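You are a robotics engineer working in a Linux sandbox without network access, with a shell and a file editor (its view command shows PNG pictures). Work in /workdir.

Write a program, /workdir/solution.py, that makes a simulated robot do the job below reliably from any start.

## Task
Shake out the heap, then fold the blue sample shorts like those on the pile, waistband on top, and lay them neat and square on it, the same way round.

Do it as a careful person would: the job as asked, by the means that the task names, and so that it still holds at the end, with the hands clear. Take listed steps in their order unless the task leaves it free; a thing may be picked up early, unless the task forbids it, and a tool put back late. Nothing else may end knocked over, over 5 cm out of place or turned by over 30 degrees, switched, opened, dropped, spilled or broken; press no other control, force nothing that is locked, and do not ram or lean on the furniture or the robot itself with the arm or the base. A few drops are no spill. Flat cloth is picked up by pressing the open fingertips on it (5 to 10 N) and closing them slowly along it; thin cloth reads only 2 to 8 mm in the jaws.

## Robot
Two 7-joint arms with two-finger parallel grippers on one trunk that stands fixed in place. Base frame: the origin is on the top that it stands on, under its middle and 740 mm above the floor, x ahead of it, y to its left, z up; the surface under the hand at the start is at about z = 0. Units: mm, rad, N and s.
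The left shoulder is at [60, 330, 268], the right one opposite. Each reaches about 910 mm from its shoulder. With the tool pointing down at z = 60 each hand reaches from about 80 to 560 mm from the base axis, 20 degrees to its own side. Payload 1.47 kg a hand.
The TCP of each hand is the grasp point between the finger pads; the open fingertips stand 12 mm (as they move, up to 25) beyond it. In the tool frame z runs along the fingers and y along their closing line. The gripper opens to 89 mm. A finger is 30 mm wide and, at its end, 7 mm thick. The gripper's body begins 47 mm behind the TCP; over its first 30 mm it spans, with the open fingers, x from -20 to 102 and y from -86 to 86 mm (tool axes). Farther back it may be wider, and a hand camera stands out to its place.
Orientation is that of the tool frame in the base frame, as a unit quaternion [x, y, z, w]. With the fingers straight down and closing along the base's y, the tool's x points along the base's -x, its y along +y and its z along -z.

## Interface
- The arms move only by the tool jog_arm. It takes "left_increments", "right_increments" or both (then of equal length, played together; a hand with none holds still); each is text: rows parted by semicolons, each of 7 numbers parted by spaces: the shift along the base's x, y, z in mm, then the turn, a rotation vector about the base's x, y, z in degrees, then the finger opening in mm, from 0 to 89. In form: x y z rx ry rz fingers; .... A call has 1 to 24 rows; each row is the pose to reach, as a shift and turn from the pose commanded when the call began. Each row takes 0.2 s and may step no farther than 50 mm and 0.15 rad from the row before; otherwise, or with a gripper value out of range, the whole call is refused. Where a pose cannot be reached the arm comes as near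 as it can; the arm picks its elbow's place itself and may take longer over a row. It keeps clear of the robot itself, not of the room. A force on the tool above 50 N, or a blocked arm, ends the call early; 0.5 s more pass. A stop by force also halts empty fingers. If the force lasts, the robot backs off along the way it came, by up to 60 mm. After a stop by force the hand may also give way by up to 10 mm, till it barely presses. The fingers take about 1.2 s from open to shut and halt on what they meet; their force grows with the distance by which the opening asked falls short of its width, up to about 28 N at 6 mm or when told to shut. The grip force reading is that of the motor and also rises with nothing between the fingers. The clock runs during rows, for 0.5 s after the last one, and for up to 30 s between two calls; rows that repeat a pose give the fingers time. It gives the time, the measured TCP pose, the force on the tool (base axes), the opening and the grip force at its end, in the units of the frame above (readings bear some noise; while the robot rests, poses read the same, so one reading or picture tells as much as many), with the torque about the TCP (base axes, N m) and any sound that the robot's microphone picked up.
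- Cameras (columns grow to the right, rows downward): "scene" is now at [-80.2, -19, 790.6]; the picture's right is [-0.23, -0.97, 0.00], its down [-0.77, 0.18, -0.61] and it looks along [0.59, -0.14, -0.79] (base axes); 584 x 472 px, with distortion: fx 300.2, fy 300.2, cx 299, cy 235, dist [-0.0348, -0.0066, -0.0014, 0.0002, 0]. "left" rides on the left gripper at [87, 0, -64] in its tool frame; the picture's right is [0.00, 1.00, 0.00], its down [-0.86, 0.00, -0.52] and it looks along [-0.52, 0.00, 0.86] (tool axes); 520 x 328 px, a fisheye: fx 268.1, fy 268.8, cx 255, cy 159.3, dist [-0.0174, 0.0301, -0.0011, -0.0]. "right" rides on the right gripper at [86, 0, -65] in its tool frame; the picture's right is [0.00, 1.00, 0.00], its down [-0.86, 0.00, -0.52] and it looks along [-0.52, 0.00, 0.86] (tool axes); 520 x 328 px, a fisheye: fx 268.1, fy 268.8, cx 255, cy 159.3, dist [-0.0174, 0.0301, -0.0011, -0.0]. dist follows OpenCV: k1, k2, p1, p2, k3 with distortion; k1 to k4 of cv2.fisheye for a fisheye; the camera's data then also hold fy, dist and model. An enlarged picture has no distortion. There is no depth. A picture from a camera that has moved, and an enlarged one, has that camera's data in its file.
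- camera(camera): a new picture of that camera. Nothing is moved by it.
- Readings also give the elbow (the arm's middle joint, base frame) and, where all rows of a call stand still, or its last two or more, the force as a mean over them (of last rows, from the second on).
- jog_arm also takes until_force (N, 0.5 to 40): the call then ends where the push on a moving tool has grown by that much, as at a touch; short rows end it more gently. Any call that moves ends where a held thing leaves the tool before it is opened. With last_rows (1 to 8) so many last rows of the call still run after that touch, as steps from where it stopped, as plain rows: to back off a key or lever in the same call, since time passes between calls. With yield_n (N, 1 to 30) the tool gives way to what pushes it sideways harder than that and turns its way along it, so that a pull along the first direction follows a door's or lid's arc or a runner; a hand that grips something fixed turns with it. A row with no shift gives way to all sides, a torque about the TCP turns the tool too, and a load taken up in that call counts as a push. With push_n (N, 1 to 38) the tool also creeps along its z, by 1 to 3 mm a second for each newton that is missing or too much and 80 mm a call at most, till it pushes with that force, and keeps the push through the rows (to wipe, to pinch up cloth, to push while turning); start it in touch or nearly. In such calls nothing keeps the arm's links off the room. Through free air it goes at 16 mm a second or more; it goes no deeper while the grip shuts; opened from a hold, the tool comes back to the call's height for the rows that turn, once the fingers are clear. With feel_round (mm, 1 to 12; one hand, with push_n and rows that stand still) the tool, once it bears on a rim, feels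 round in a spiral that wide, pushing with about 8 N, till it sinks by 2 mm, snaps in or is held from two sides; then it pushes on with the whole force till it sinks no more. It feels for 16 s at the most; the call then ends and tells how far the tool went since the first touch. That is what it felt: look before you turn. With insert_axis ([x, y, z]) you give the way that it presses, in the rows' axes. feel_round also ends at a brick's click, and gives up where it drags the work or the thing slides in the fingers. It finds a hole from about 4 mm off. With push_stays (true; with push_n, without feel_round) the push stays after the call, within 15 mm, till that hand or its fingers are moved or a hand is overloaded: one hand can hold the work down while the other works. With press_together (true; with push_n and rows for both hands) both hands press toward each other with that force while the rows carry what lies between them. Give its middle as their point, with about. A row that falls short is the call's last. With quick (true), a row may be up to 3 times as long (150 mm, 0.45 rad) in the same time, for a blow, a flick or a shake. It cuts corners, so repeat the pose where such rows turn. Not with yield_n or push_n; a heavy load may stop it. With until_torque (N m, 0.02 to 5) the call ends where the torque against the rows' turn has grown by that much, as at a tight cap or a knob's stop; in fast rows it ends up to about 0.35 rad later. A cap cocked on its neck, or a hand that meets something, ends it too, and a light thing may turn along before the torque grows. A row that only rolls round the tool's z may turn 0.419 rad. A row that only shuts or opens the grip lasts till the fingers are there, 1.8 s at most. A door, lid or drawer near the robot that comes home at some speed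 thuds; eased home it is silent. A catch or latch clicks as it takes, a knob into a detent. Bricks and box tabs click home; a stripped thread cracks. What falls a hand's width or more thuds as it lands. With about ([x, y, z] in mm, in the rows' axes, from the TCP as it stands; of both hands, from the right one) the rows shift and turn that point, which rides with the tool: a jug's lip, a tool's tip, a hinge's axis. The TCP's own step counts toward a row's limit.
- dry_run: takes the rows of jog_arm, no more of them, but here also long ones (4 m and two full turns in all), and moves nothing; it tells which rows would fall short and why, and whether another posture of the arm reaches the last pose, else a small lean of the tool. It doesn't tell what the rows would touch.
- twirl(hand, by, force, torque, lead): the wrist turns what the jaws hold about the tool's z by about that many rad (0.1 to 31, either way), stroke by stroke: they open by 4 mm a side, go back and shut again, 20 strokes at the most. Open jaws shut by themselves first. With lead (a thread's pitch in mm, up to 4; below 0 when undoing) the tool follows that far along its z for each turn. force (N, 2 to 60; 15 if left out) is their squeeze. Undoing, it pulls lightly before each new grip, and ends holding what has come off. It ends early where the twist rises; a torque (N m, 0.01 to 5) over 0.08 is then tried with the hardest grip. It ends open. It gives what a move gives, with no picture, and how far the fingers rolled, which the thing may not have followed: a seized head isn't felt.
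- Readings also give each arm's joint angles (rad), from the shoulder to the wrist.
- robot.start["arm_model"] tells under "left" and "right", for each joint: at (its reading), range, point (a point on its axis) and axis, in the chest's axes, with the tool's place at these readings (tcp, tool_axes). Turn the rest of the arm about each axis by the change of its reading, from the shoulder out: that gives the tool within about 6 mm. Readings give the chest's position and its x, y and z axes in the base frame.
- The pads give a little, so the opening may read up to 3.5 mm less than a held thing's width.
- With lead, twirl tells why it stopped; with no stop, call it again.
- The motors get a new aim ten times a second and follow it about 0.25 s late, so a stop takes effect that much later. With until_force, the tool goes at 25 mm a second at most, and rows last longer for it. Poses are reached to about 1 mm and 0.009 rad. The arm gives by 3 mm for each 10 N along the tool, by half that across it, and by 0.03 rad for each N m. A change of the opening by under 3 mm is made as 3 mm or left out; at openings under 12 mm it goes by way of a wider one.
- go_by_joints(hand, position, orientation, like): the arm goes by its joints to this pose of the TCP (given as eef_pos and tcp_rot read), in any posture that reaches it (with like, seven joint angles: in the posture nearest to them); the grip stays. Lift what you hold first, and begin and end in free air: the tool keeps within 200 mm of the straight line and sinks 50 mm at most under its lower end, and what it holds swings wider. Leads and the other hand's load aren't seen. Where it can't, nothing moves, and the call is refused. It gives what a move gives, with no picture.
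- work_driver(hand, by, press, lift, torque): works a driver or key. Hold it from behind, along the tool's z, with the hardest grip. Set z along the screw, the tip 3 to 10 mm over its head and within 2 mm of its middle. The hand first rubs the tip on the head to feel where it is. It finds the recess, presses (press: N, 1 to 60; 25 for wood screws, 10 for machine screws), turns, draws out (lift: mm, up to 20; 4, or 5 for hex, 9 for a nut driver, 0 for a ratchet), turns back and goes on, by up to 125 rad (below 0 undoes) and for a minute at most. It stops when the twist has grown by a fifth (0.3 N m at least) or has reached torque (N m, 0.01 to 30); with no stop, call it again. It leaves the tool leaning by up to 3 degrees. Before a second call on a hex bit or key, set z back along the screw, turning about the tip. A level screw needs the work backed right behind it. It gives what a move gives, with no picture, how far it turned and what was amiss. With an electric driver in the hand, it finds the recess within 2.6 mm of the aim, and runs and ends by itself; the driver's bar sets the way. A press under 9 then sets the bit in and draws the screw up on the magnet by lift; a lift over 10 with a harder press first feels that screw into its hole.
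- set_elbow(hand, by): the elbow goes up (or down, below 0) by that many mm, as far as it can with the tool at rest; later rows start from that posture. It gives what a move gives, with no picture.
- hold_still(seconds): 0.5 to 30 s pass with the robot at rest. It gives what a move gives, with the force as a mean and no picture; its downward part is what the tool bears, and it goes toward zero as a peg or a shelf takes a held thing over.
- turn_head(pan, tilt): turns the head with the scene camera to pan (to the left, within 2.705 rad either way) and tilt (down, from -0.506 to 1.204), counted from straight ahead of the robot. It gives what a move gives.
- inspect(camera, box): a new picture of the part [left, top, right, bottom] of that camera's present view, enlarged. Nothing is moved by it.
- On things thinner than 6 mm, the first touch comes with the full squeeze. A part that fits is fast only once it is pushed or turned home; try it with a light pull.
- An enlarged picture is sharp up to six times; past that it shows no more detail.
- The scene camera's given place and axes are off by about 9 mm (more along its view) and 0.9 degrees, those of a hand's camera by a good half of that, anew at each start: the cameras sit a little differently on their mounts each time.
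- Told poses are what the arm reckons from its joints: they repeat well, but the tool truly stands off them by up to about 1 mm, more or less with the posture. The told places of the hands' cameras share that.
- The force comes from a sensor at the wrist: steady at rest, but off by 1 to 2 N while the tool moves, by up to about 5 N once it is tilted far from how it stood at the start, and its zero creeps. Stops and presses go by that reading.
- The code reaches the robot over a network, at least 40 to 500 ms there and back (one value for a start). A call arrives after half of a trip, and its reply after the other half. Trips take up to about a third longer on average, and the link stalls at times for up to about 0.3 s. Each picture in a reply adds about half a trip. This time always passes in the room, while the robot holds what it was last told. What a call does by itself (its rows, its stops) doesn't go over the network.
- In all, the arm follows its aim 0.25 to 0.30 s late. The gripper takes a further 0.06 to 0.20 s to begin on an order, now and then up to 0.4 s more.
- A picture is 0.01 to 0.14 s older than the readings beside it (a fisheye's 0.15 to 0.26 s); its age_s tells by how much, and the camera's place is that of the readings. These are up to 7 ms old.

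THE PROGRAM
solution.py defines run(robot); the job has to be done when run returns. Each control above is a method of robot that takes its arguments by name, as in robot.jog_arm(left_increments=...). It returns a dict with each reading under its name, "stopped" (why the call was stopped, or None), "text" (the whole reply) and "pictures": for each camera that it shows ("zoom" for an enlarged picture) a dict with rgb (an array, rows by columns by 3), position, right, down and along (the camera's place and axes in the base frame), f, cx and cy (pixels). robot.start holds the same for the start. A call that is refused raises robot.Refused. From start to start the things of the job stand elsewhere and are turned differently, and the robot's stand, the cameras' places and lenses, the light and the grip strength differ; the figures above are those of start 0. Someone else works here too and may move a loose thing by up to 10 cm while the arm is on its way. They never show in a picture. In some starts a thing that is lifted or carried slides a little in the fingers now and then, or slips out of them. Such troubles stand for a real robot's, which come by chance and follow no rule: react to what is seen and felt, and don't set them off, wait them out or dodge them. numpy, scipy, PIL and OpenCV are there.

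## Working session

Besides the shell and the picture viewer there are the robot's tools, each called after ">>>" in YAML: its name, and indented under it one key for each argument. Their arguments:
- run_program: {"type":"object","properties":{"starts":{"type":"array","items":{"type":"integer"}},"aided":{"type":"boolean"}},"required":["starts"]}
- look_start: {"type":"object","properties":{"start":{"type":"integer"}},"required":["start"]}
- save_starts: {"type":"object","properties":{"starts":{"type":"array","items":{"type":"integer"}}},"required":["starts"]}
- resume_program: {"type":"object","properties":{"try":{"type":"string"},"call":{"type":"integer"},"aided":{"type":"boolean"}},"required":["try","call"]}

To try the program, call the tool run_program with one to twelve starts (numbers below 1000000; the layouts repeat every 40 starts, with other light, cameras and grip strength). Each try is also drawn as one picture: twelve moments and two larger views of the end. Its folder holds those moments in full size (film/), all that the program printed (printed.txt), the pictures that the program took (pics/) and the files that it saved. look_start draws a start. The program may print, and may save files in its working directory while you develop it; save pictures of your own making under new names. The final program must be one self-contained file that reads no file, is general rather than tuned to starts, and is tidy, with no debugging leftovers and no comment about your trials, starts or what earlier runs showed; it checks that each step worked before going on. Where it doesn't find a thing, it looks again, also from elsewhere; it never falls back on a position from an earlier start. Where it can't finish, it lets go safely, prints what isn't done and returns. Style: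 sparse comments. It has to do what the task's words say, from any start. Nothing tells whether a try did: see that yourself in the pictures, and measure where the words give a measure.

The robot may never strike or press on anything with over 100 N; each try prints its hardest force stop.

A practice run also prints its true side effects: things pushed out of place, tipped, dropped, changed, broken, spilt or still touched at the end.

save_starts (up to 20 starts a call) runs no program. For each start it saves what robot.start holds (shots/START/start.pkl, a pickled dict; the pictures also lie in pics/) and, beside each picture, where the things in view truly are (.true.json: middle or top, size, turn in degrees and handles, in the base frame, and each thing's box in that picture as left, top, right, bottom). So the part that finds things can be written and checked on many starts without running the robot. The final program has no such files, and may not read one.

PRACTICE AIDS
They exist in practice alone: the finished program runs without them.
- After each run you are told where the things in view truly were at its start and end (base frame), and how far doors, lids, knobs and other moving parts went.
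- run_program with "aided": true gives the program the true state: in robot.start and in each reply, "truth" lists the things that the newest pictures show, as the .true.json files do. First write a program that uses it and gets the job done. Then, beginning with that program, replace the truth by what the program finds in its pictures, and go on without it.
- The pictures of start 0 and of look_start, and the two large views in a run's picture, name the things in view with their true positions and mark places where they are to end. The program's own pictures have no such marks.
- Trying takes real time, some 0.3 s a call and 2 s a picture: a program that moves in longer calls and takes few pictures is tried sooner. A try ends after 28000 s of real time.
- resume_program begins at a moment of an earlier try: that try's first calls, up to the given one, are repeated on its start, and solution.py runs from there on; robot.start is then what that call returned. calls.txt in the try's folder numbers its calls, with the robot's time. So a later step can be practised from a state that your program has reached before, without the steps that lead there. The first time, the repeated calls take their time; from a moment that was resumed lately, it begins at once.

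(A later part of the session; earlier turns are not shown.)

View /workdir/tmp/a.jpg

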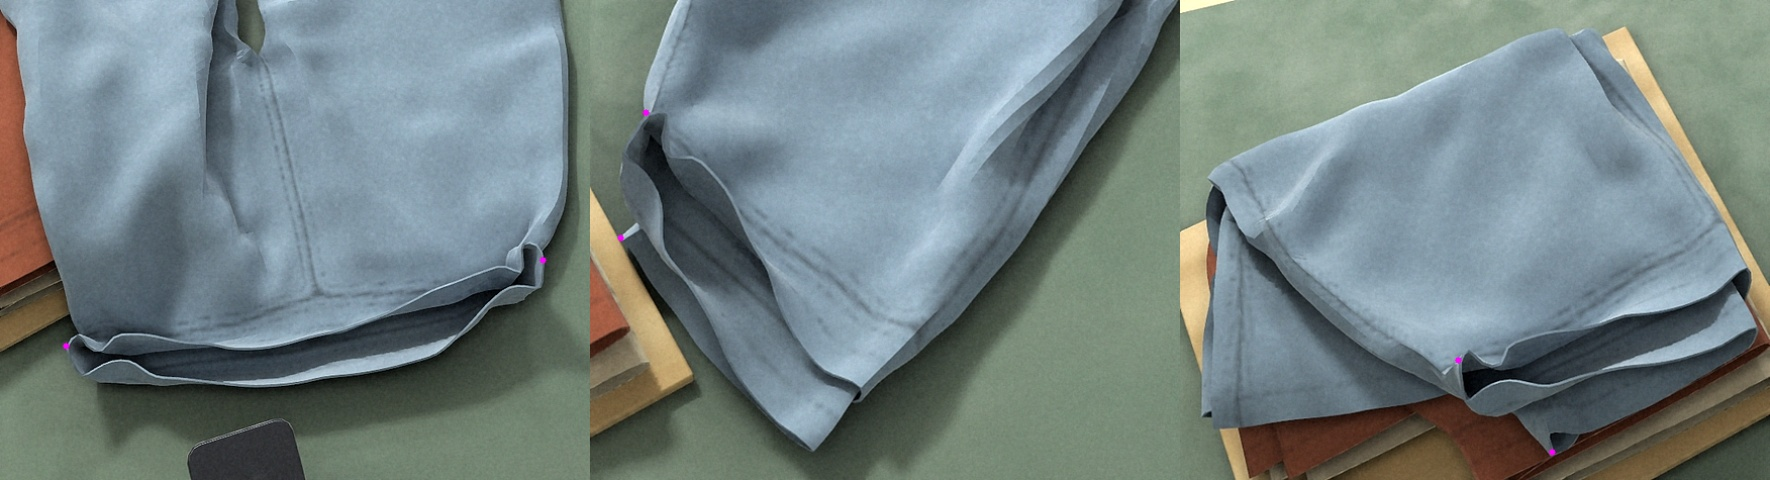

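```bash
cd /workdir; ls; wc -l src/*; cat build.sh; cat src/a_geom.py src/dev.py
```

```text
__pycache__
build.sh
pics
runs
shots
solution.py
src
start0
tmp
   70 src/a_geom.py
  402 src/b_vision.py
  263 src/c_motion.py
   97 src/d_room.py
  135 src/dev.py
  357 src/e_job.py
 1324 total
#!/bin/bash
# usage: build.sh [extra files...]  (dev build)
cd /workdir; cat src/a_geom.py src/dev.py src/b_vision.py src/c_motion.py src/d_room.py src/e_job.py "$@" > solution.py; python3 -m py_compile solution.py
"""Shake out the blue shorts, fold them like those on the pile and lay them on it."""
import cv2
import numpy as np
from scipy.ndimage import map_coordinates, maximum_filter1d, minimum_filter1d
from scipy.optimize import least_squares, minimize
from scipy.spatial.transform import Rotation as Rot

HANDS = ('left', 'right')
SIDES = (('left', 1), ('right', -1))
OTHER = {'left': 'right', 'right': 'left'}
SHOULDER = {'left': np.array([60., 330., 268.]), 'right': np.array([60., -330., 268.])}
UP = np.array([0., 0., 1.])


class Retry(Exception):
    """A step did not work; the garment has to be taken up again."""


class Missed(Retry):
    """A pinch came up empty; the garment still lies as it did."""


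class Stuck(Exception):
    """The job cannot be finished."""


def unit(v):
    v = np.asarray(v, float)
    return v / (np.linalg.norm(v, axis=-1, keepdims=True) + 1e-9)


def at(p, z):
    return np.array([p[0], p[1], z], float)


def gap(p, q):
    return float(np.hypot(p[0] - q[0], p[1] - q[1]))


def heading(v):
    return float(np.degrees(np.arctan2(v[1], v[0])))


def way(degrees):
    return np.array([np.cos(np.radians(degrees)), np.sin(np.radians(degrees)), 0.])


def wrap(angle, period=360):
    return (angle + period / 2) % period - period / 2


def bearing(hand, p):
    return heading(at(p, 0) - SHOULDER[hand])


class Frame:
    """A level frame on the table."""

    def __init__(self, origin, yaw):
        self.origin, self.yaw = at(origin, 0), float(yaw)
        self.x, self.y = way(yaw), way(yaw + 90)

    def point(self, x, y, z=0.):
        return self.origin + x * self.x + y * self.y + z * UP

    def world(self, xy, z=0.):
        return self.origin + np.asarray(xy, float) @ np.array([self.x, self.y]) + z * UP

    def local(self, p):
        return (np.asarray(p, float)[..., :2] - self.origin[:2]) @ np.array([self.x[:2], self.y[:2]]).T


import time as _time
np.set_printoptions(precision=0, suppress=True, linewidth=250)
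_T0 = _time.time()
_N = [0]
_TRUTH = [None]
def log(*a):
    with open('log.txt', 'a') as f: print(*a, file=f)
def log_truth(r):
    for t in r.get('truth', []):
        if 'blue' in t['name']:
            _TRUTH[0] = t
            log('   truth', 'open', t.get('lies_open'), 'top', t.get('top_z'), 'corners', np.array(t['own_corners']).astype(int).tolist(), 'neck', t.get('neck'))
def log_jog(a, goals):
    r = a.last
    for h, (p, q, w) in goals.items():
        f, l = a.stance(h)
        log(h[0], 't%.1f' % r['clock'], p, 'err', a.position(h) - p, 'face', round(f), l[:2], 'F', a.force(h), 'w', a.width(h), 'g', r[h + '_grip_force'],
            'q', ' '.join('%.1f' % v for v in r[h + '_joint angles']), 'el%d' % (a.table.local(r[h + '_elbow'])[1] - a.table.wall) if a.table else '', '%ds' % (_time.time() - _T0))
    ex = [l for l in r['text'].split('\n') if not l.startswith(('left_', 'right_', 'chest', 'head', 'clock', 'left joints', 'right joints', 'stops so', 'hardest', 'truth'))]
    if ex: log('   ', str(ex)[:300])
def held(arms):
    t = arms.last.get('truth') or []
    t = [x for x in t if 'blue' in x['name']] or [_TRUTH[0]]
    if not t[0]: return '??'
    c = np.array(t[0]['own_corners']); out = ''
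    for h in HANDS:
        d = np.linalg.norm(c - arms.position(h), axis=1)
        out += 'HHWW'[np.argmin(d)] if d.min() < 60 else '-'
    return out
def to_map(shape, p):
    S = shape.surface[::2, ::2]; d = np.linalg.norm(project(shape.cam, S) - project(shape.cam, np.array(p, float)), axis=-1)
    return MAP_XY[::2, ::2].reshape(-1, 2)[np.argmin(d)]
def snap_shape(shape, name, marks=(), arms=None, lines=()):
    hang = np.ptp(shape.surface[..., 2]) > 200
    S = cv2.resize(shape.surface.astype(np.float32), None, fx=2, fy=2)
    im = sample(shape.cam, shape.cam['rgb'], S)[..., ::-1]
    im = np.clip(im * 150 / max(60, np.percentile(im[im > 0], 80)), 0, 255).astype(np.uint8).copy()
    px = lambda p: (int(p[1] - MAP_LOW[1]), int(p[0] - MAP_LOW[0]))
    for p, b in zip(shape.edge, shape.band): cv2.circle(im, px(p), 2 if b else 0, (0, 255, 0) if b else (255, 255, 255), -1)
    for p in shape.waist: cv2.circle(im, px(p), 1, (0, 160, 0), -1)
    for p in marks: cv2.circle(im, px(p), 7, (0, 255, 255), 2)
    for l in lines: cv2.polylines(im, [np.array([px(p) for p in l])], True, (255, 255, 0), 1)
    t = _TRUTH[0]; text = name + ' area %.2f' % (shape.share)
    if t:
        for i, p in enumerate(t['own_corners']): cv2.circle(im, px(to_map(shape, p)), 5, (0, 0, 255) if i < 2 else (255, 0, 255), -1)
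        text += ' x ' + ' '.join('%d' % ((np.array(p) - shape.surface[0, 0]) @ unit(np.cross(shape.surface[0, 0] - shape.surface[9, 0], shape.surface[0, 0] - shape.surface[0, 9]))) for p in t['own_corners']) if hang else ' open %.2f top %d' % (t['lies_open'], t['top_z'])
    im = (im[60:860, 300:1100][:, ::-1] if hang else im[200:1000, 200:1000][::-1, ::-1]).copy()
    cv2.putText(im, text, (5, 75), 0, 1.2, (0, 255, 255), 3)
    if arms: cv2.putText(im, 'span %d %s w %.1f %.1f' % (arms.span(), held(arms), arms.width('left'), arms.width('right')), (5, 120), 0, 1.2, (0, 255, 255), 3)
    _N[0] += 1
    cv2.imwrite('v%02d_%s.jpg' % (_N[0], name), im)
    import pickle
    enc = lambda c: {**c, 'rgb': cv2.imencode('.png', c['rgb'])[1]}
    pickle.dump({'cam': enc(shape.cam), 'tiles': [enc(c) for c in shape.tiles], 'truth': t, 'surface': shape.surface[::4, ::4].astype(np.float32), 'mask': np.packbits(shape.mask)}, open('v%02d_%s.pkl' % (_N[0], name), 'wb'))

def save_job(job):
    import pickle
    pickle.dump({'fix': job.eye.fix, 'tint': job.eye.tint, 'told': job.eye.told, 'cam': job.cam0}, open('job.pkl', 'wb'))
def restore(robot, folder, fix=None):
    import pickle, json, glob, os
    job = Job(robot); job.arms.last = robot.hold_still(seconds=0.5); eye = job.eye = Eye.__new__(Eye); eye.robot = robot
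    folder = '/workdir/runs/' + folder
    if fix is None:
        d = pickle.load(open(folder + '/job.pkl', 'rb')); eye.fix, eye.tint, eye.told, cam = d['fix'], d['tint'], d['told'], d['cam']
    else:
        def load(p):
            c = {k: (np.array(v) if isinstance(v, list) else v) for k, v in json.load(open(p[:-4] + '.json')).items()}; c['rgb'] = cv2.imread(p)[:, :, ::-1]; return c
        fs = sorted(glob.glob(folder + '/pics/*scene.png')); eye.told = load(fs[1]); eye.tint = table_colour(eye.told)
        eye.fix = np.array([*np.radians(np.array(fix[:3]) / 10), *fix[3:]]); cam = remounted(load(fs[2]), eye.fix)
    eye.whole = lambda: cam; job.survey(); del eye.whole
    job.arms.opening = {h: 0 if job.arms.width(h) < 15 else job.arms.width(h) for h in HANDS}
    return job
def photo(job, name, points=None, margin=40):
    cam = job.eye.close_up(np.array(points), margin) if points is not None else job.eye.whole()
    _N[0] += 1
    cv2.imwrite('v%02d_%s.jpg' % (_N[0], name), cam['rgb'][..., ::-1])
_CALLS = [0]; _LIMIT = [290]
class Counted:
    def __init__(self, robot): self._r = robot
    def __getattr__(self, name):
        v = getattr(self._r, name)
        if name in ('start', 'Refused'): return v
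        def call(**k):
            _CALLS[0] += 1
            return v(**k)
        return call


def snap_packet(job, shape, name='end'):
    pile = job.pile; g = np.stack(np.mgrid[-190:190:0.6, -190:190:0.6], -1)[::-1, ::-1].transpose(1, 0, 2)
    S = pile.world(g, 53); im = sample(shape.cam, shape.cam['rgb'], S)[::-1, :, ::-1]
    im = np.clip(im * 170 / np.percentile(im, 85), 0, 255).astype(np.uint8).copy()
    px = lambda q: (int((190 - q[0]) / 0.6), int((190 + q[1]) / 0.6))
    cv2.polylines(im, [np.array([px(q) for q in FOLDED])], True, (255, 255, 0), 1)
    for q in pile.local(shape.edge): cv2.circle(im, px(q), 0, (255, 255, 255), -1)
    for q in pile.local(shape.waist)[::3]: cv2.circle(im, px(q), 1, (0, 200, 0), -1)
    xy = pile.local(shape.cells); t = _TRUTH[0]; text = 'box %s %s' % (xy.min(0), xy.max(0))
    log('end', text)
    if t:
        for q in pile.local(t['corners']): cv2.circle(im, px(q), 4, (0, 255, 255), -1)
        for i, q in enumerate(pile.local(t['own_corners'])): cv2.circle(im, px(q), 4, (0, 0, 255) if i < 2 else (255, 0, 255), -1)
        text += ' top %d' % t['top_z']
        f = lambda k: np.round(np.column_stack([pile.local(t[k]), np.array(t[k])[:, 2]])).astype(int).tolist()
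        log('end true corners', f('corners'), 'own', f('own_corners'), 'neck', pile.local(t['neck']), 'top', t['top_z'], 'open', t['lies_open'])
    cv2.putText(im, text, (5, 50), 0, 0.8, (0, 255, 255), 2)
    _N[0] += 1
    cv2.imwrite('v%02d_%s.jpg' % (_N[0], name), im)
    import pickle
    enc = lambda c: {**c, 'rgb': cv2.imencode('.png', c['rgb'])[1]}
    pickle.dump({'cam': enc(shape.cam), 'tiles': [enc(c) for c in shape.tiles], 'truth': t, 'surface': shape.surface[::4, ::4].astype(np.float32), 'mask': np.packbits(shape.mask), 'pile': (pile.origin, pile.yaw)}, open('v%02d_%s.pkl' % (_N[0], name), 'wb'))
def hand_photo(job, hand, name):
    r = job.robot.camera(camera=hand); _N[0] += 1
    cv2.imwrite('v%02d_%s.jpg' % (_N[0], name), r['pictures'][hand]['rgb'][..., ::-1])
def snap_half(job, frame, name='half', shape=None):
    shape = shape or job.lying()
    frame, misfit = fit_outline(shape.mask, HALF, frames_over(shape.mask, HALF, frame.yaw + np.arange(-30, 31, 5)))
    g = np.stack(np.mgrid[-50:450:0.9, -60:320:0.9], -1)
    im = sample(shape.cam, shape.cam['rgb'], frame.world(g, 10))[::-1, ::-1, ::-1]
    im = np.clip(im * 170 / np.percentile(im, 85), 0, 255).astype(np.uint8).copy()
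    px = lambda q: (int((320 - q[1]) / 0.9), int((450 - q[0]) / 0.9))
    cv2.polylines(im, [np.array([px(q) for q in HALF])], True, (255, 255, 0), 1)
    t = _TRUTH[0]; text = 'fit %.1f' % misfit
    if t:
        for i, q in enumerate(frame.local(t['own_corners'])): cv2.circle(im, px(q), 4, (0, 0, 255) if i < 2 else (255, 0, 255), -1)
        text += ' top %d' % t['top_z']
        log('half', text, np.round(np.column_stack([frame.local(t['own_corners']), np.array(t['own_corners'])[:, 2]])).astype(int).tolist())
    cv2.putText(im, text, (5, 45), 0, 0.8, (0, 255, 255), 2)
    _N[0] += 1
    cv2.imwrite('v%02d_%s.jpg' % (_N[0], name), im)
    import pickle
    enc = lambda c: {**c, 'rgb': cv2.imencode('.png', c['rgb'])[1]}
    pickle.dump({'cam': enc(shape.cam), 'tiles': [enc(c) for c in shape.tiles], 'truth': t, 'surface': shape.surface[::4, ::4].astype(np.float32), 'mask': np.packbits(shape.mask), 'frame': (frame.origin, frame.yaw)}, open('v%02d_%s.pkl' % (_N[0], name), 'wb'))
    return shape, frame
```

```bash
cd /workdir; cat src/b_vision.py
```

```text
# ---------------------------------------------------------------- seeing

CELL, FINE = 2.0, 0.8
AXES = ('right', 'down', 'along')
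GAZES = ((-0.3, 0.98), (-0.65, 0.95), (0.25, 0.98))
MAP_LOW = np.array([-200., -700.])
MAP_XY = np.stack(np.mgrid[:560, :650], -1) * CELL + MAP_LOW


def project(cam, points):
    d = np.asarray(points, float) - cam['position']
    x, y, z = (d @ cam[axis] for axis in AXES)
    k = cam.get('dist')
    if cam.get('model') == 'fisheye':
        r = np.hypot(x, y) + 1e-9
        t = np.arctan2(r, z)
        bent = t * np.polyval([*k[3::-1], 1], t * t) / r
        a, b, seen = x * bent, y * bent, t < 1.3
    else:
        a, b = x / np.maximum(z, 1), y / np.maximum(z, 1)
        r2 = a * a + b * b
        seen = (z > 1) & (r2 < 3)
        if k is not None:
            g = 1 + r2 * (k[0] + r2 * (k[1] + r2 * k[4]))
            a, b = (a * g + 2 * k[2] * a * b + k[3] * (r2 + 2 * a * a),
                    b * g + 2 * k[3] * a * b + k[2] * (r2 + 2 * b * b))
    uv = np.stack([cam['f'] * a + cam['cx'], cam.get('fy', cam['f']) * b + cam['cy']], -1)
    return np.where(seen[..., None], uv, -1e4)


def sample(cam, image, points, outside=0.):
    """The image's values at a 2-d array of points in space."""
    uv = project(cam, points).astype(np.float32)
    return cv2.remap(image.astype(np.float32), uv[..., 0], uv[..., 1], cv2.INTER_LINEAR,
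                     borderValue=(outside,) * 4)


def from_above(cam, mask, z):
    return sample(cam, mask, np.dstack([MAP_XY, np.full(MAP_XY.shape[:2], z)])) > 0.5


def remounted(cam, fix):
    """The camera turned by fix[:3] (rad) and shifted by fix[3:]."""
    turn = Rot.from_rotvec(fix[:3])
    axes = {axis: turn.apply(np.array(cam[axis], float)) for axis in AXES}
    return {**cam, **axes, 'position': cam['position'] + fix[3:]}


def chroma(cam):
    rgb = cv2.GaussianBlur(cam['rgb'].astype(np.float32), (0, 0), 1.0) + 3
    return np.log(rgb[..., [0, 2]] / rgb[..., [1]])


def table_colour(cam):
    near = np.stack(np.mgrid[-50:400:5, -250:200:5, 0:1], -1)[:, :, 0]
    values = sample(cam, chroma(cam), near, np.nan).reshape(-1, 2)
    values = values[np.isfinite(values).all(1) & (values.sum(1) < -0.08) & (values[:, 0] < 0.03)]
    return np.median(values, 0)


def colours(cam, tint):
    """Masks of blue cloth, bare table and red cloth, told by their hue relative to the table's."""
    red, blue = np.moveaxis(chroma(cam) - tint, -1, 0)
    cool = red < 0.06
    return cool & (blue > 0.115), cool & (blue <= 0.115), (red > 0.45) & (blue > -0.27)


def disc(radius):
    n = 2 * int(round(radius / CELL)) + 1
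    return cv2.getStructuringElement(cv2.MORPH_ELLIPSE, (n, n))


def largest(mask):
    mask = cv2.morphologyEx(mask.astype(np.uint8), cv2.MORPH_OPEN, disc(2))
    mask = cv2.morphologyEx(mask, cv2.MORPH_CLOSE, disc(4))
    count, labels, stats, _ = cv2.connectedComponentsWithStats(mask)
    return labels == 1 + np.argmax(stats[1:, 4]) if count > 1 else mask > 0


def outline(mask):
    """The outer contour, anticlockwise from above, in the base frame."""
    contours, _ = cv2.findContours(mask.astype(np.uint8), cv2.RETR_EXTERNAL, cv2.CHAIN_APPROX_NONE)
    return max(contours, key=cv2.contourArea)[:, 0, ::-1] * CELL + MAP_LOW


def polygon_mask(corners):
    image = np.zeros(MAP_XY.shape[:2], np.uint8)
    cv2.fillPoly(image, [np.round((corners[:, :2] - MAP_LOW) / CELL * 8)[:, ::-1].astype(np.int32)], 1, shift=3)
    return image > 0


def depth_map(mask):
    """Distance to the mask's edge in mm, positive inside."""
    inside, outside = (cv2.distanceTransform(m.astype(np.uint8), cv2.DIST_L2, 5) for m in (mask, ~mask))
    return (inside - outside - np.where(mask, 0.5, -0.5)) * CELL


def lookup(image, points, cell=CELL):
    ij = (np.asarray(points)[..., :2] - MAP_LOW) / cell
    return map_coordinates(image, ij.reshape(-1, 2).T, float, order=1, mode='nearest').reshape(ij.shape[:-1])


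def finger_offset(cam, position, rotation, width):
    """How far, in pixels, the dark fingertips lie from where the camera's data put them."""
    def fingers(back, grow):
        image = np.zeros(cam['rgb'].shape[:2], np.uint8)
        for side in (-1, 1):
            box = [(x, side * y, z) for x in (-15 - grow, 15 + grow) for z in (back, 12 + grow)
                   for y in (width / 2 - grow, width / 2 + 7 + grow)]
            uv = project(cam, position + rotation.apply(box))
            cv2.fillConvexPoly(image, cv2.convexHull((uv * 16).astype(np.int32)), 1, shift=4)
        return image > 0

    inside = fingers(-8, 0)
    around = fingers(0, 4) & ~fingers(-30, 0)
    if not inside.any() or not around.any():
        return None
    kernel = (around / around.sum() - inside / inside.sum()).astype(np.float32)
    rows, cols = np.nonzero(kernel)
    top, left = rows.min(), cols.min()
    grey = cv2.GaussianBlur(cam['rgb'].max(-1).astype(np.float32), (0, 0), 1)
    light = np.clip(grey / np.percentile(grey, 2), 1.5, 3)
    score = cv2.matchTemplate(light, kernel[top:rows.max() + 1, left:cols.max() + 1], cv2.TM_CCORR)
    row, col = np.unravel_index(np.argmax(score), score.shape)
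    return np.array([col - left, row - top], float) if score[row, col] > 0.6 else None


def mount_error(sightings):
    """The turn and shift of the head camera that best explain where known points were seen."""
    def misfit(fix):
        errors = [(project(remounted(cam, fix), p) - uv) * np.linalg.norm(p - cam['position']) / cam['f']
                  for cam, p, uv in sightings]
        return np.concatenate([*errors, fix[:3] / 0.016, fix[3:] / 9])

    fix = np.zeros(6)
    for loss in ('soft_l1', 'cauchy'):
        fix = least_squares(misfit, fix, loss=loss, f_scale=2, x_scale=[0.01] * 3 + [10] * 3).x
    return fix


class Table(Frame):
    """Origin at the far right corner, x along the far edge, y toward the wall behind."""

    def __init__(self, top):
        edge = outline(top)

        def fit(yaw):
            xy = Frame((0, 0), yaw).local(edge)
            low = np.percentile(xy, 3, axis=0)
            return (np.abs(xy - low) < 3).sum(), yaw, low

        _, yaw, low = max(map(fit, np.arange(60, 165, 0.5)), key=lambda found: found[0])
        super().__init__(Frame((0, 0), yaw).world(low), yaw)
        self.wall = self.local(edge)[:, 1].max()


# Outline of folded shorts seen from above: x toward the side seams, y toward the waistband.
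FOLDED = np.array([(-124, -109), (97, -109), (113, -82), (124, 46), (108, 48), (108, 57), (41, 59),
                   (28, 81), (28, 113), (-127, 113)], float)

# Outlines of the shorts halved and open: x from the waistband down the legs, y from the centre seam.
HALF = np.array([(0, 0), (0, 150), (222, 219), (375, 255), (400, 55), (240, 0)], float)
WHOLE = np.vstack([HALF[1:], HALF[-2:0:-1] * [1, -1]])
OPEN_AREA = 147000.


def along_polygon(corners, step=6):
    ends = np.roll(corners, -1, 0)
    return np.concatenate([np.linspace(a, b, max(1, int(gap(a, b) / step)), endpoint=False)
                           for a, b in zip(corners, ends)])


def fit_outline(mask, corners, frames, hidden=None):
    """The frame, near the best of those given, in which the mask matches the polygon, and the misfit in mm."""
    depth = np.minimum(np.abs(depth_map(mask)), 25)
    if hidden is not None:
        depth[depth_map(hidden) > -8] = 6
    edge = along_polygon(corners)

    def misfit(pose):
        return float(lookup(depth, Frame(pose[:2], pose[2]).world(edge)).mean())

    pose = min((np.array([*f.origin[:2], f.yaw]) for f in frames), key=misfit)
    best = minimize(misfit, pose, method='Nelder-Mead',
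                    options={'initial_simplex': np.vstack([pose, pose + np.diag([8, 8, 4])])})
    return Frame(best.x[:2], best.x[2]), best.fun


def frames_over(mask, corners, yaws):
    """Frames that put the polygon's middle on that of the mask."""
    middle, own = MAP_XY[mask].mean(0), MAP_XY[polygon_mask(corners)].mean(0)
    return [Frame(middle - Frame((0, 0), yaw).world(own)[:2], yaw) for yaw in yaws]


class Stitches:
    """The cloth's surface at FINE mm a pixel, for finding the thin dark lines of its seams."""

    def __init__(self, tiles, surface, mask):
        low, high = np.argwhere(mask).min(0), np.argwhere(mask).max(0) + 1

        def refined(image):
            part = image[low[0]:high[0], low[1]:high[1]].astype(np.float32)
            return cv2.resize(part, None, fx=CELL / FINE, fy=CELL / FINE)

        points, self.inside = refined(surface), refined(depth_map(mask) > 3)
        self.corner = MAP_LOW + low * CELL - (CELL - FINE) / 2
        self.grey, best = np.zeros((2, *self.inside.shape), np.float32)
        for cam in tiles:
            grey = np.log(cam['rgb'].sum(-1, dtype=np.float32) + 10)
            value = sample(cam, grey - cv2.GaussianBlur(grey, (0, 0), 12), points)
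            uv = project(cam, points)
            border = np.minimum(uv, grey.shape[::-1] - uv).min(-1)
            self.grey, best = np.where(border > best, value, self.grey), np.maximum(border, best)

    def lines(self, frame, low, size):
        """Over a rectangle of the frame: how dark the lines along its y are, and how steep the shading across them."""
        offset = (frame.point(*low)[:2] - self.corner) / FINE
        warp = np.column_stack([frame.y[:2], frame.x[:2], offset])[::-1]
        grey, inside = (cv2.warpAffine(image, warp, (int(size[1] / FINE), int(size[0] / FINE)),
                                       flags=cv2.INTER_LINEAR | cv2.WARP_INVERSE_MAP)
                        for image in (self.grey, self.inside))
        grey = cv2.GaussianBlur(grey, (0, 0), sigmaX=6 / FINE, sigmaY=1)
        before, after = np.roll(grey, 3, 0), np.roll(grey, -3, 0)
        return np.clip(np.minimum(before, after) - grey, 0, 0.05) * inside, np.abs(after - before)

    def waistband(self):
        """Points of the waistband's edge, told by a single seam beside a double one, and their outward ways."""
        size = np.hypot(*self.grey.shape) * FINE
        middle = self.corner + np.array(self.grey.shape) * FINE / 2
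        points, outward = [], []
        for yaw in range(0, 180, 10):
            frame = Frame(middle, yaw)
            dip, slope = (image[:, ::5] for image in self.lines(frame, (-size / 2,) * 2, (size,) * 2))
            wide = maximum_filter1d(dip, 3, axis=0)
            for scale in np.outer((1, -1), (0.72, 0.86, 1, 1.15)).ravel():
                second, between, single, behind = (round(mm * scale / FINE) for mm in (6, 13.5, 21, -11))
                seams = np.minimum.reduce([dip / 1.5, np.roll(wide, second, 0), 1.3 * np.roll(wide, single, 0)])
                clutter = (0.15 * np.maximum(np.roll(slope, between, 0), np.roll(slope, behind, 0))
                           + 0.5 * np.roll(wide, between, 0))
                found = np.argwhere(seams - clutter > 0.008) * [FINE, 5 * FINE] - size / 2
                points.append(frame.world(found - [34 * scale, 0])[:, :2])
                outward.append(np.tile(-np.sign(scale) * frame.x[:2], (len(found), 1)))
        return np.vstack(points), np.vstack(outward)

    def centre_seam(self, frame):
        """The frame shifted along its y and turned so that its x runs on the centre seam, or None."""
        best = (0.006, None)
        for turn in range(-16, 17, 2):
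            across = Frame(frame.origin, frame.yaw + turn + 90)
            dip = self.lines(across, (-50, -150), (100, 100))[0]
            dip = np.minimum(*(half.mean(1) for half in np.array_split(dip, 2, axis=1)))
            if dip.max() > best[0]:
                best = dip.max(), Frame(across.point(np.argmax(dip) * FINE - 50, 0), frame.yaw + turn)
        log('seam', round(best[0], 4), best[1] and frame.local(best[1].origin))  # DEV
        return best[1]


class Shape:
    """The blue cloth on a surface, which is given as the point in space for each map cell."""

    def __init__(self, mask, surface, tiles):
        self.mask, self.cells, self.edge = mask, MAP_XY[mask], outline(mask)
        self.share = len(self.cells) * CELL ** 2 / OPEN_AREA
        round_ = disc(36).astype(np.float32)
        kernels = (round_, *(round_ * (np.indices(round_.shape) - len(round_) // 2)))
        fill, *pull = (lookup(cv2.filter2D(mask.astype(np.float32), -1, (k / round_.sum()).astype(np.float32)),
                              self.edge) for k in kernels)
        self.fill, self.inward = fill, unit(np.column_stack(pull))
        self.corners = np.nonzero((fill == minimum_filter1d(fill, 31, mode='wrap')) & (fill < 0.43))[0]
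        self.stitches = Stitches(tiles, surface, mask)
        self.waist, outward = self.stitches.waistband()
        near = [np.linalg.norm(self.edge[:, None] - self.waist - gape * outward, axis=-1) < 17 for gape in (0, 16)]
        self.band = ((near[0] | near[1]) & (self.inward @ outward.T < -0.3)).sum(1) >= 7
        self.surface, self.tiles = surface, tiles  # DEV

    def corner(self, near, reach=45):
        """The sharpest place on the outline within reach of a point."""
        distance = np.linalg.norm(self.edge - near[:2], axis=1)
        if distance.min() > reach:
            raise Retry('a corner is not where it should be')
        return self.edge[np.argmin(self.fill + distance / 1000 + (distance > reach))]

    def crossing(self, frame, y):
        """The least x at which the cloth lies on a line of the frame."""
        xs = np.arange(-60., 100.)
        return xs[np.argmax(lookup(self.mask, frame.world(np.column_stack([xs, np.full(len(xs), y)]))) > 0.5)]

    def waistband(self):
        """Places on the outline of the two ends of the longest stretch of waistband, anticlockwise, or None."""
        band = minimum_filter1d(maximum_filter1d(self.band, 47, mode='wrap'), 47, mode='wrap')
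        count = len(band)
        starts = np.nonzero(band & ~np.roll(band, 1))[0]
        runs = [(s, s + np.argmin(np.roll(band, -s)) - 1) for s in starts]
        first, last = max(runs, key=lambda run: run[1] - run[0], default=(0, 0))
        if last - first < 25:
            return None
        ends = []
        for end, side in ((first, -1), (last, 1)):
            beyond = side * wrap(self.corners - end, count)
            cost = np.where((beyond > -20) & (beyond < 36), self.fill[self.corners] + np.abs(beyond) / 300, 9)
            ends.append(self.corners[np.argmin(cost)] if len(cost) and cost.min() < 9 else end % count)
        return ends

    def inner_hems(self, frame, joint=0.):
        """The inner hem corners of the left and the right leg, or twice the hem at y = joint if the legs touch."""
        x, y = frame.local(self.edge).T
        middle = np.nonzero((x > 170) & (np.abs(y - joint / 2) < 60))[0]
        if not len(middle):
            raise Retry('the legs do not lie flat')
        crotch = middle[np.argmin(x[middle])]
        if self.fill[crotch] < 0.57:
            crotch = middle[np.argmin(np.abs(y[middle] - joint))]
            return self.edge[[crotch, crotch]]
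        walks = ((crotch + side * np.arange(100)) % len(x) for side in (1, -1))
        return np.array([self.edge[walk[np.argmax(x[walk] - side * y[walk])]] for walk, side in zip(walks, (1, -1))])

    def pairs(self, least_waist, avoid=None, favour=None):
        """Pairs of places on the outline and how little each promises as a hold that opens the cloth.

        Best are the two ends of the waistband; next the outer hem corners, from which the waistband hangs free."""
        spots = np.union1d(self.corners, np.arange(0, len(self.edge), 12))
        first, second = (spots[k].ravel() for k in np.indices((len(spots),) * 2))
        a, b = self.edge[first], self.edge[second]
        length = np.linalg.norm(b - a, axis=1)
        normal = unit(b - a) @ [[0, 1], [-1, 0]]
        side = self.cells[::40] @ normal.T - (a * normal).sum(1)
        flap = np.minimum((side > 10).mean(0), (side < -10).mean(0))
        notch = np.maximum(0, -lookup(depth_map(self.mask), np.linspace(a, b, 9))).mean(0)
        dull = 250 * np.maximum(0, self.fill - 0.29) + 25 * maximum_filter1d(self.band, 31, mode='wrap')
        cost = (np.maximum(0, 480 - length) / 4 + np.maximum(0, 190 - length) * 10 + 120 * flap + notch
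                + dull[first] + dull[second])
        for pair, surcharge in ((avoid, 100), (favour, -35)):
            if pair is not None:
                near = [np.linalg.norm(p[:, None] - pair, axis=-1).min(1) < 80 for p in (a, b)]
                cost += surcharge * (near[0] & near[1])
        ends = self.waistband()
        if ends and least_waist < gap(*self.edge[ends]) < 350:
            first, second = np.append(first, ends), np.append(second, ends[::-1])
            cost = np.append(cost, [-gap(*self.edge[ends]) / 2] * 2)
        return np.column_stack([first, second]), cost


class Eye:
    """The head camera, corrected by where it sees the robot's own fingers."""

    def __init__(self, robot):
        self.robot, self.fix, self.sightings, self.told = robot, np.zeros(6), [], None
        self.turn(*GAZES[0])
        self.tint = table_colour(self.told)

    def turn(self, pan, tilt):
        self.robot.turn_head(pan=pan, tilt=tilt)
        before, self.told = self.told, self.robot.camera(camera='scene')['pictures']['scene']
        if before:
            old, new = (np.array([cam[axis] for axis in AXES]) for cam in (before, self.told))
            self.fix = (self.fix.reshape(2, 3) @ old.T @ new).ravel()

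    def whole(self):
        return remounted(self.robot.camera(camera='scene')['pictures']['scene'], self.fix)

    def close_up(self, points, margin=0):
        uv = project(remounted(self.told, self.fix), points)
        size = np.array(self.told['rgb'].shape[1::-1]) - 1
        low = np.clip(uv.min(0) - margin, 0, size - 40)
        high = np.clip(uv.max(0) + margin, low + 40, size)
        reply = self.robot.inspect(camera='scene', box=[int(v) for v in (*low, *high)])
        log_truth(reply)  # DEV
        return remounted(reply['pictures']['zoom'], self.fix)

    def tiles(self, points, zoom=4.5):
        """Close-ups that between them show the points."""
        cam = remounted(self.told, self.fix)
        uv = project(cam, points)
        low, size = uv.min(0), np.ptp(uv, axis=0) + 1
        counts = np.ceil(size * zoom / cam['rgb'].shape[1::-1])
        tile = ((uv - low) / size * counts).astype(int)
        return [self.close_up(points[(tile == t).all(1)], 5) for t in np.unique(tile, axis=0)]

    def shape(self, surface, allowed, thickness=0):
        """The blue cloth within the allowed part of the map, or None."""
        cam = self.close_up(surface[::10, ::10][allowed[::10, ::10]])
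        blue = colours(cam, self.tint)[0]
        for lift in {-thickness / 2, thickness / 2}:
            allowed = allowed & (sample(cam, blue, surface + lift * UP) > 0.5)
        mask = largest(allowed)
        if mask.sum() * CELL ** 2 < 0.06 * OPEN_AREA:
            return None
        Shape.cam = cam  # DEV
        return Shape(mask, surface, self.tiles(surface[mask][::20]))

    def sight_fingers(self, position, rotation, width):
        across, down = self.told['right'], self.told['down']
        cam = self.close_up([position - 110 * across - 90 * down, position + 110 * across + 90 * down])
        offset = finger_offset(cam, position, rotation, width)
        if offset is not None:
            tips = position + rotation.apply([0, 0, 6])
            self.sightings.append((cam, tips, project(cam, tips) + offset))

    def calibrate(self):
        self.fix = mount_error(self.sightings)
```

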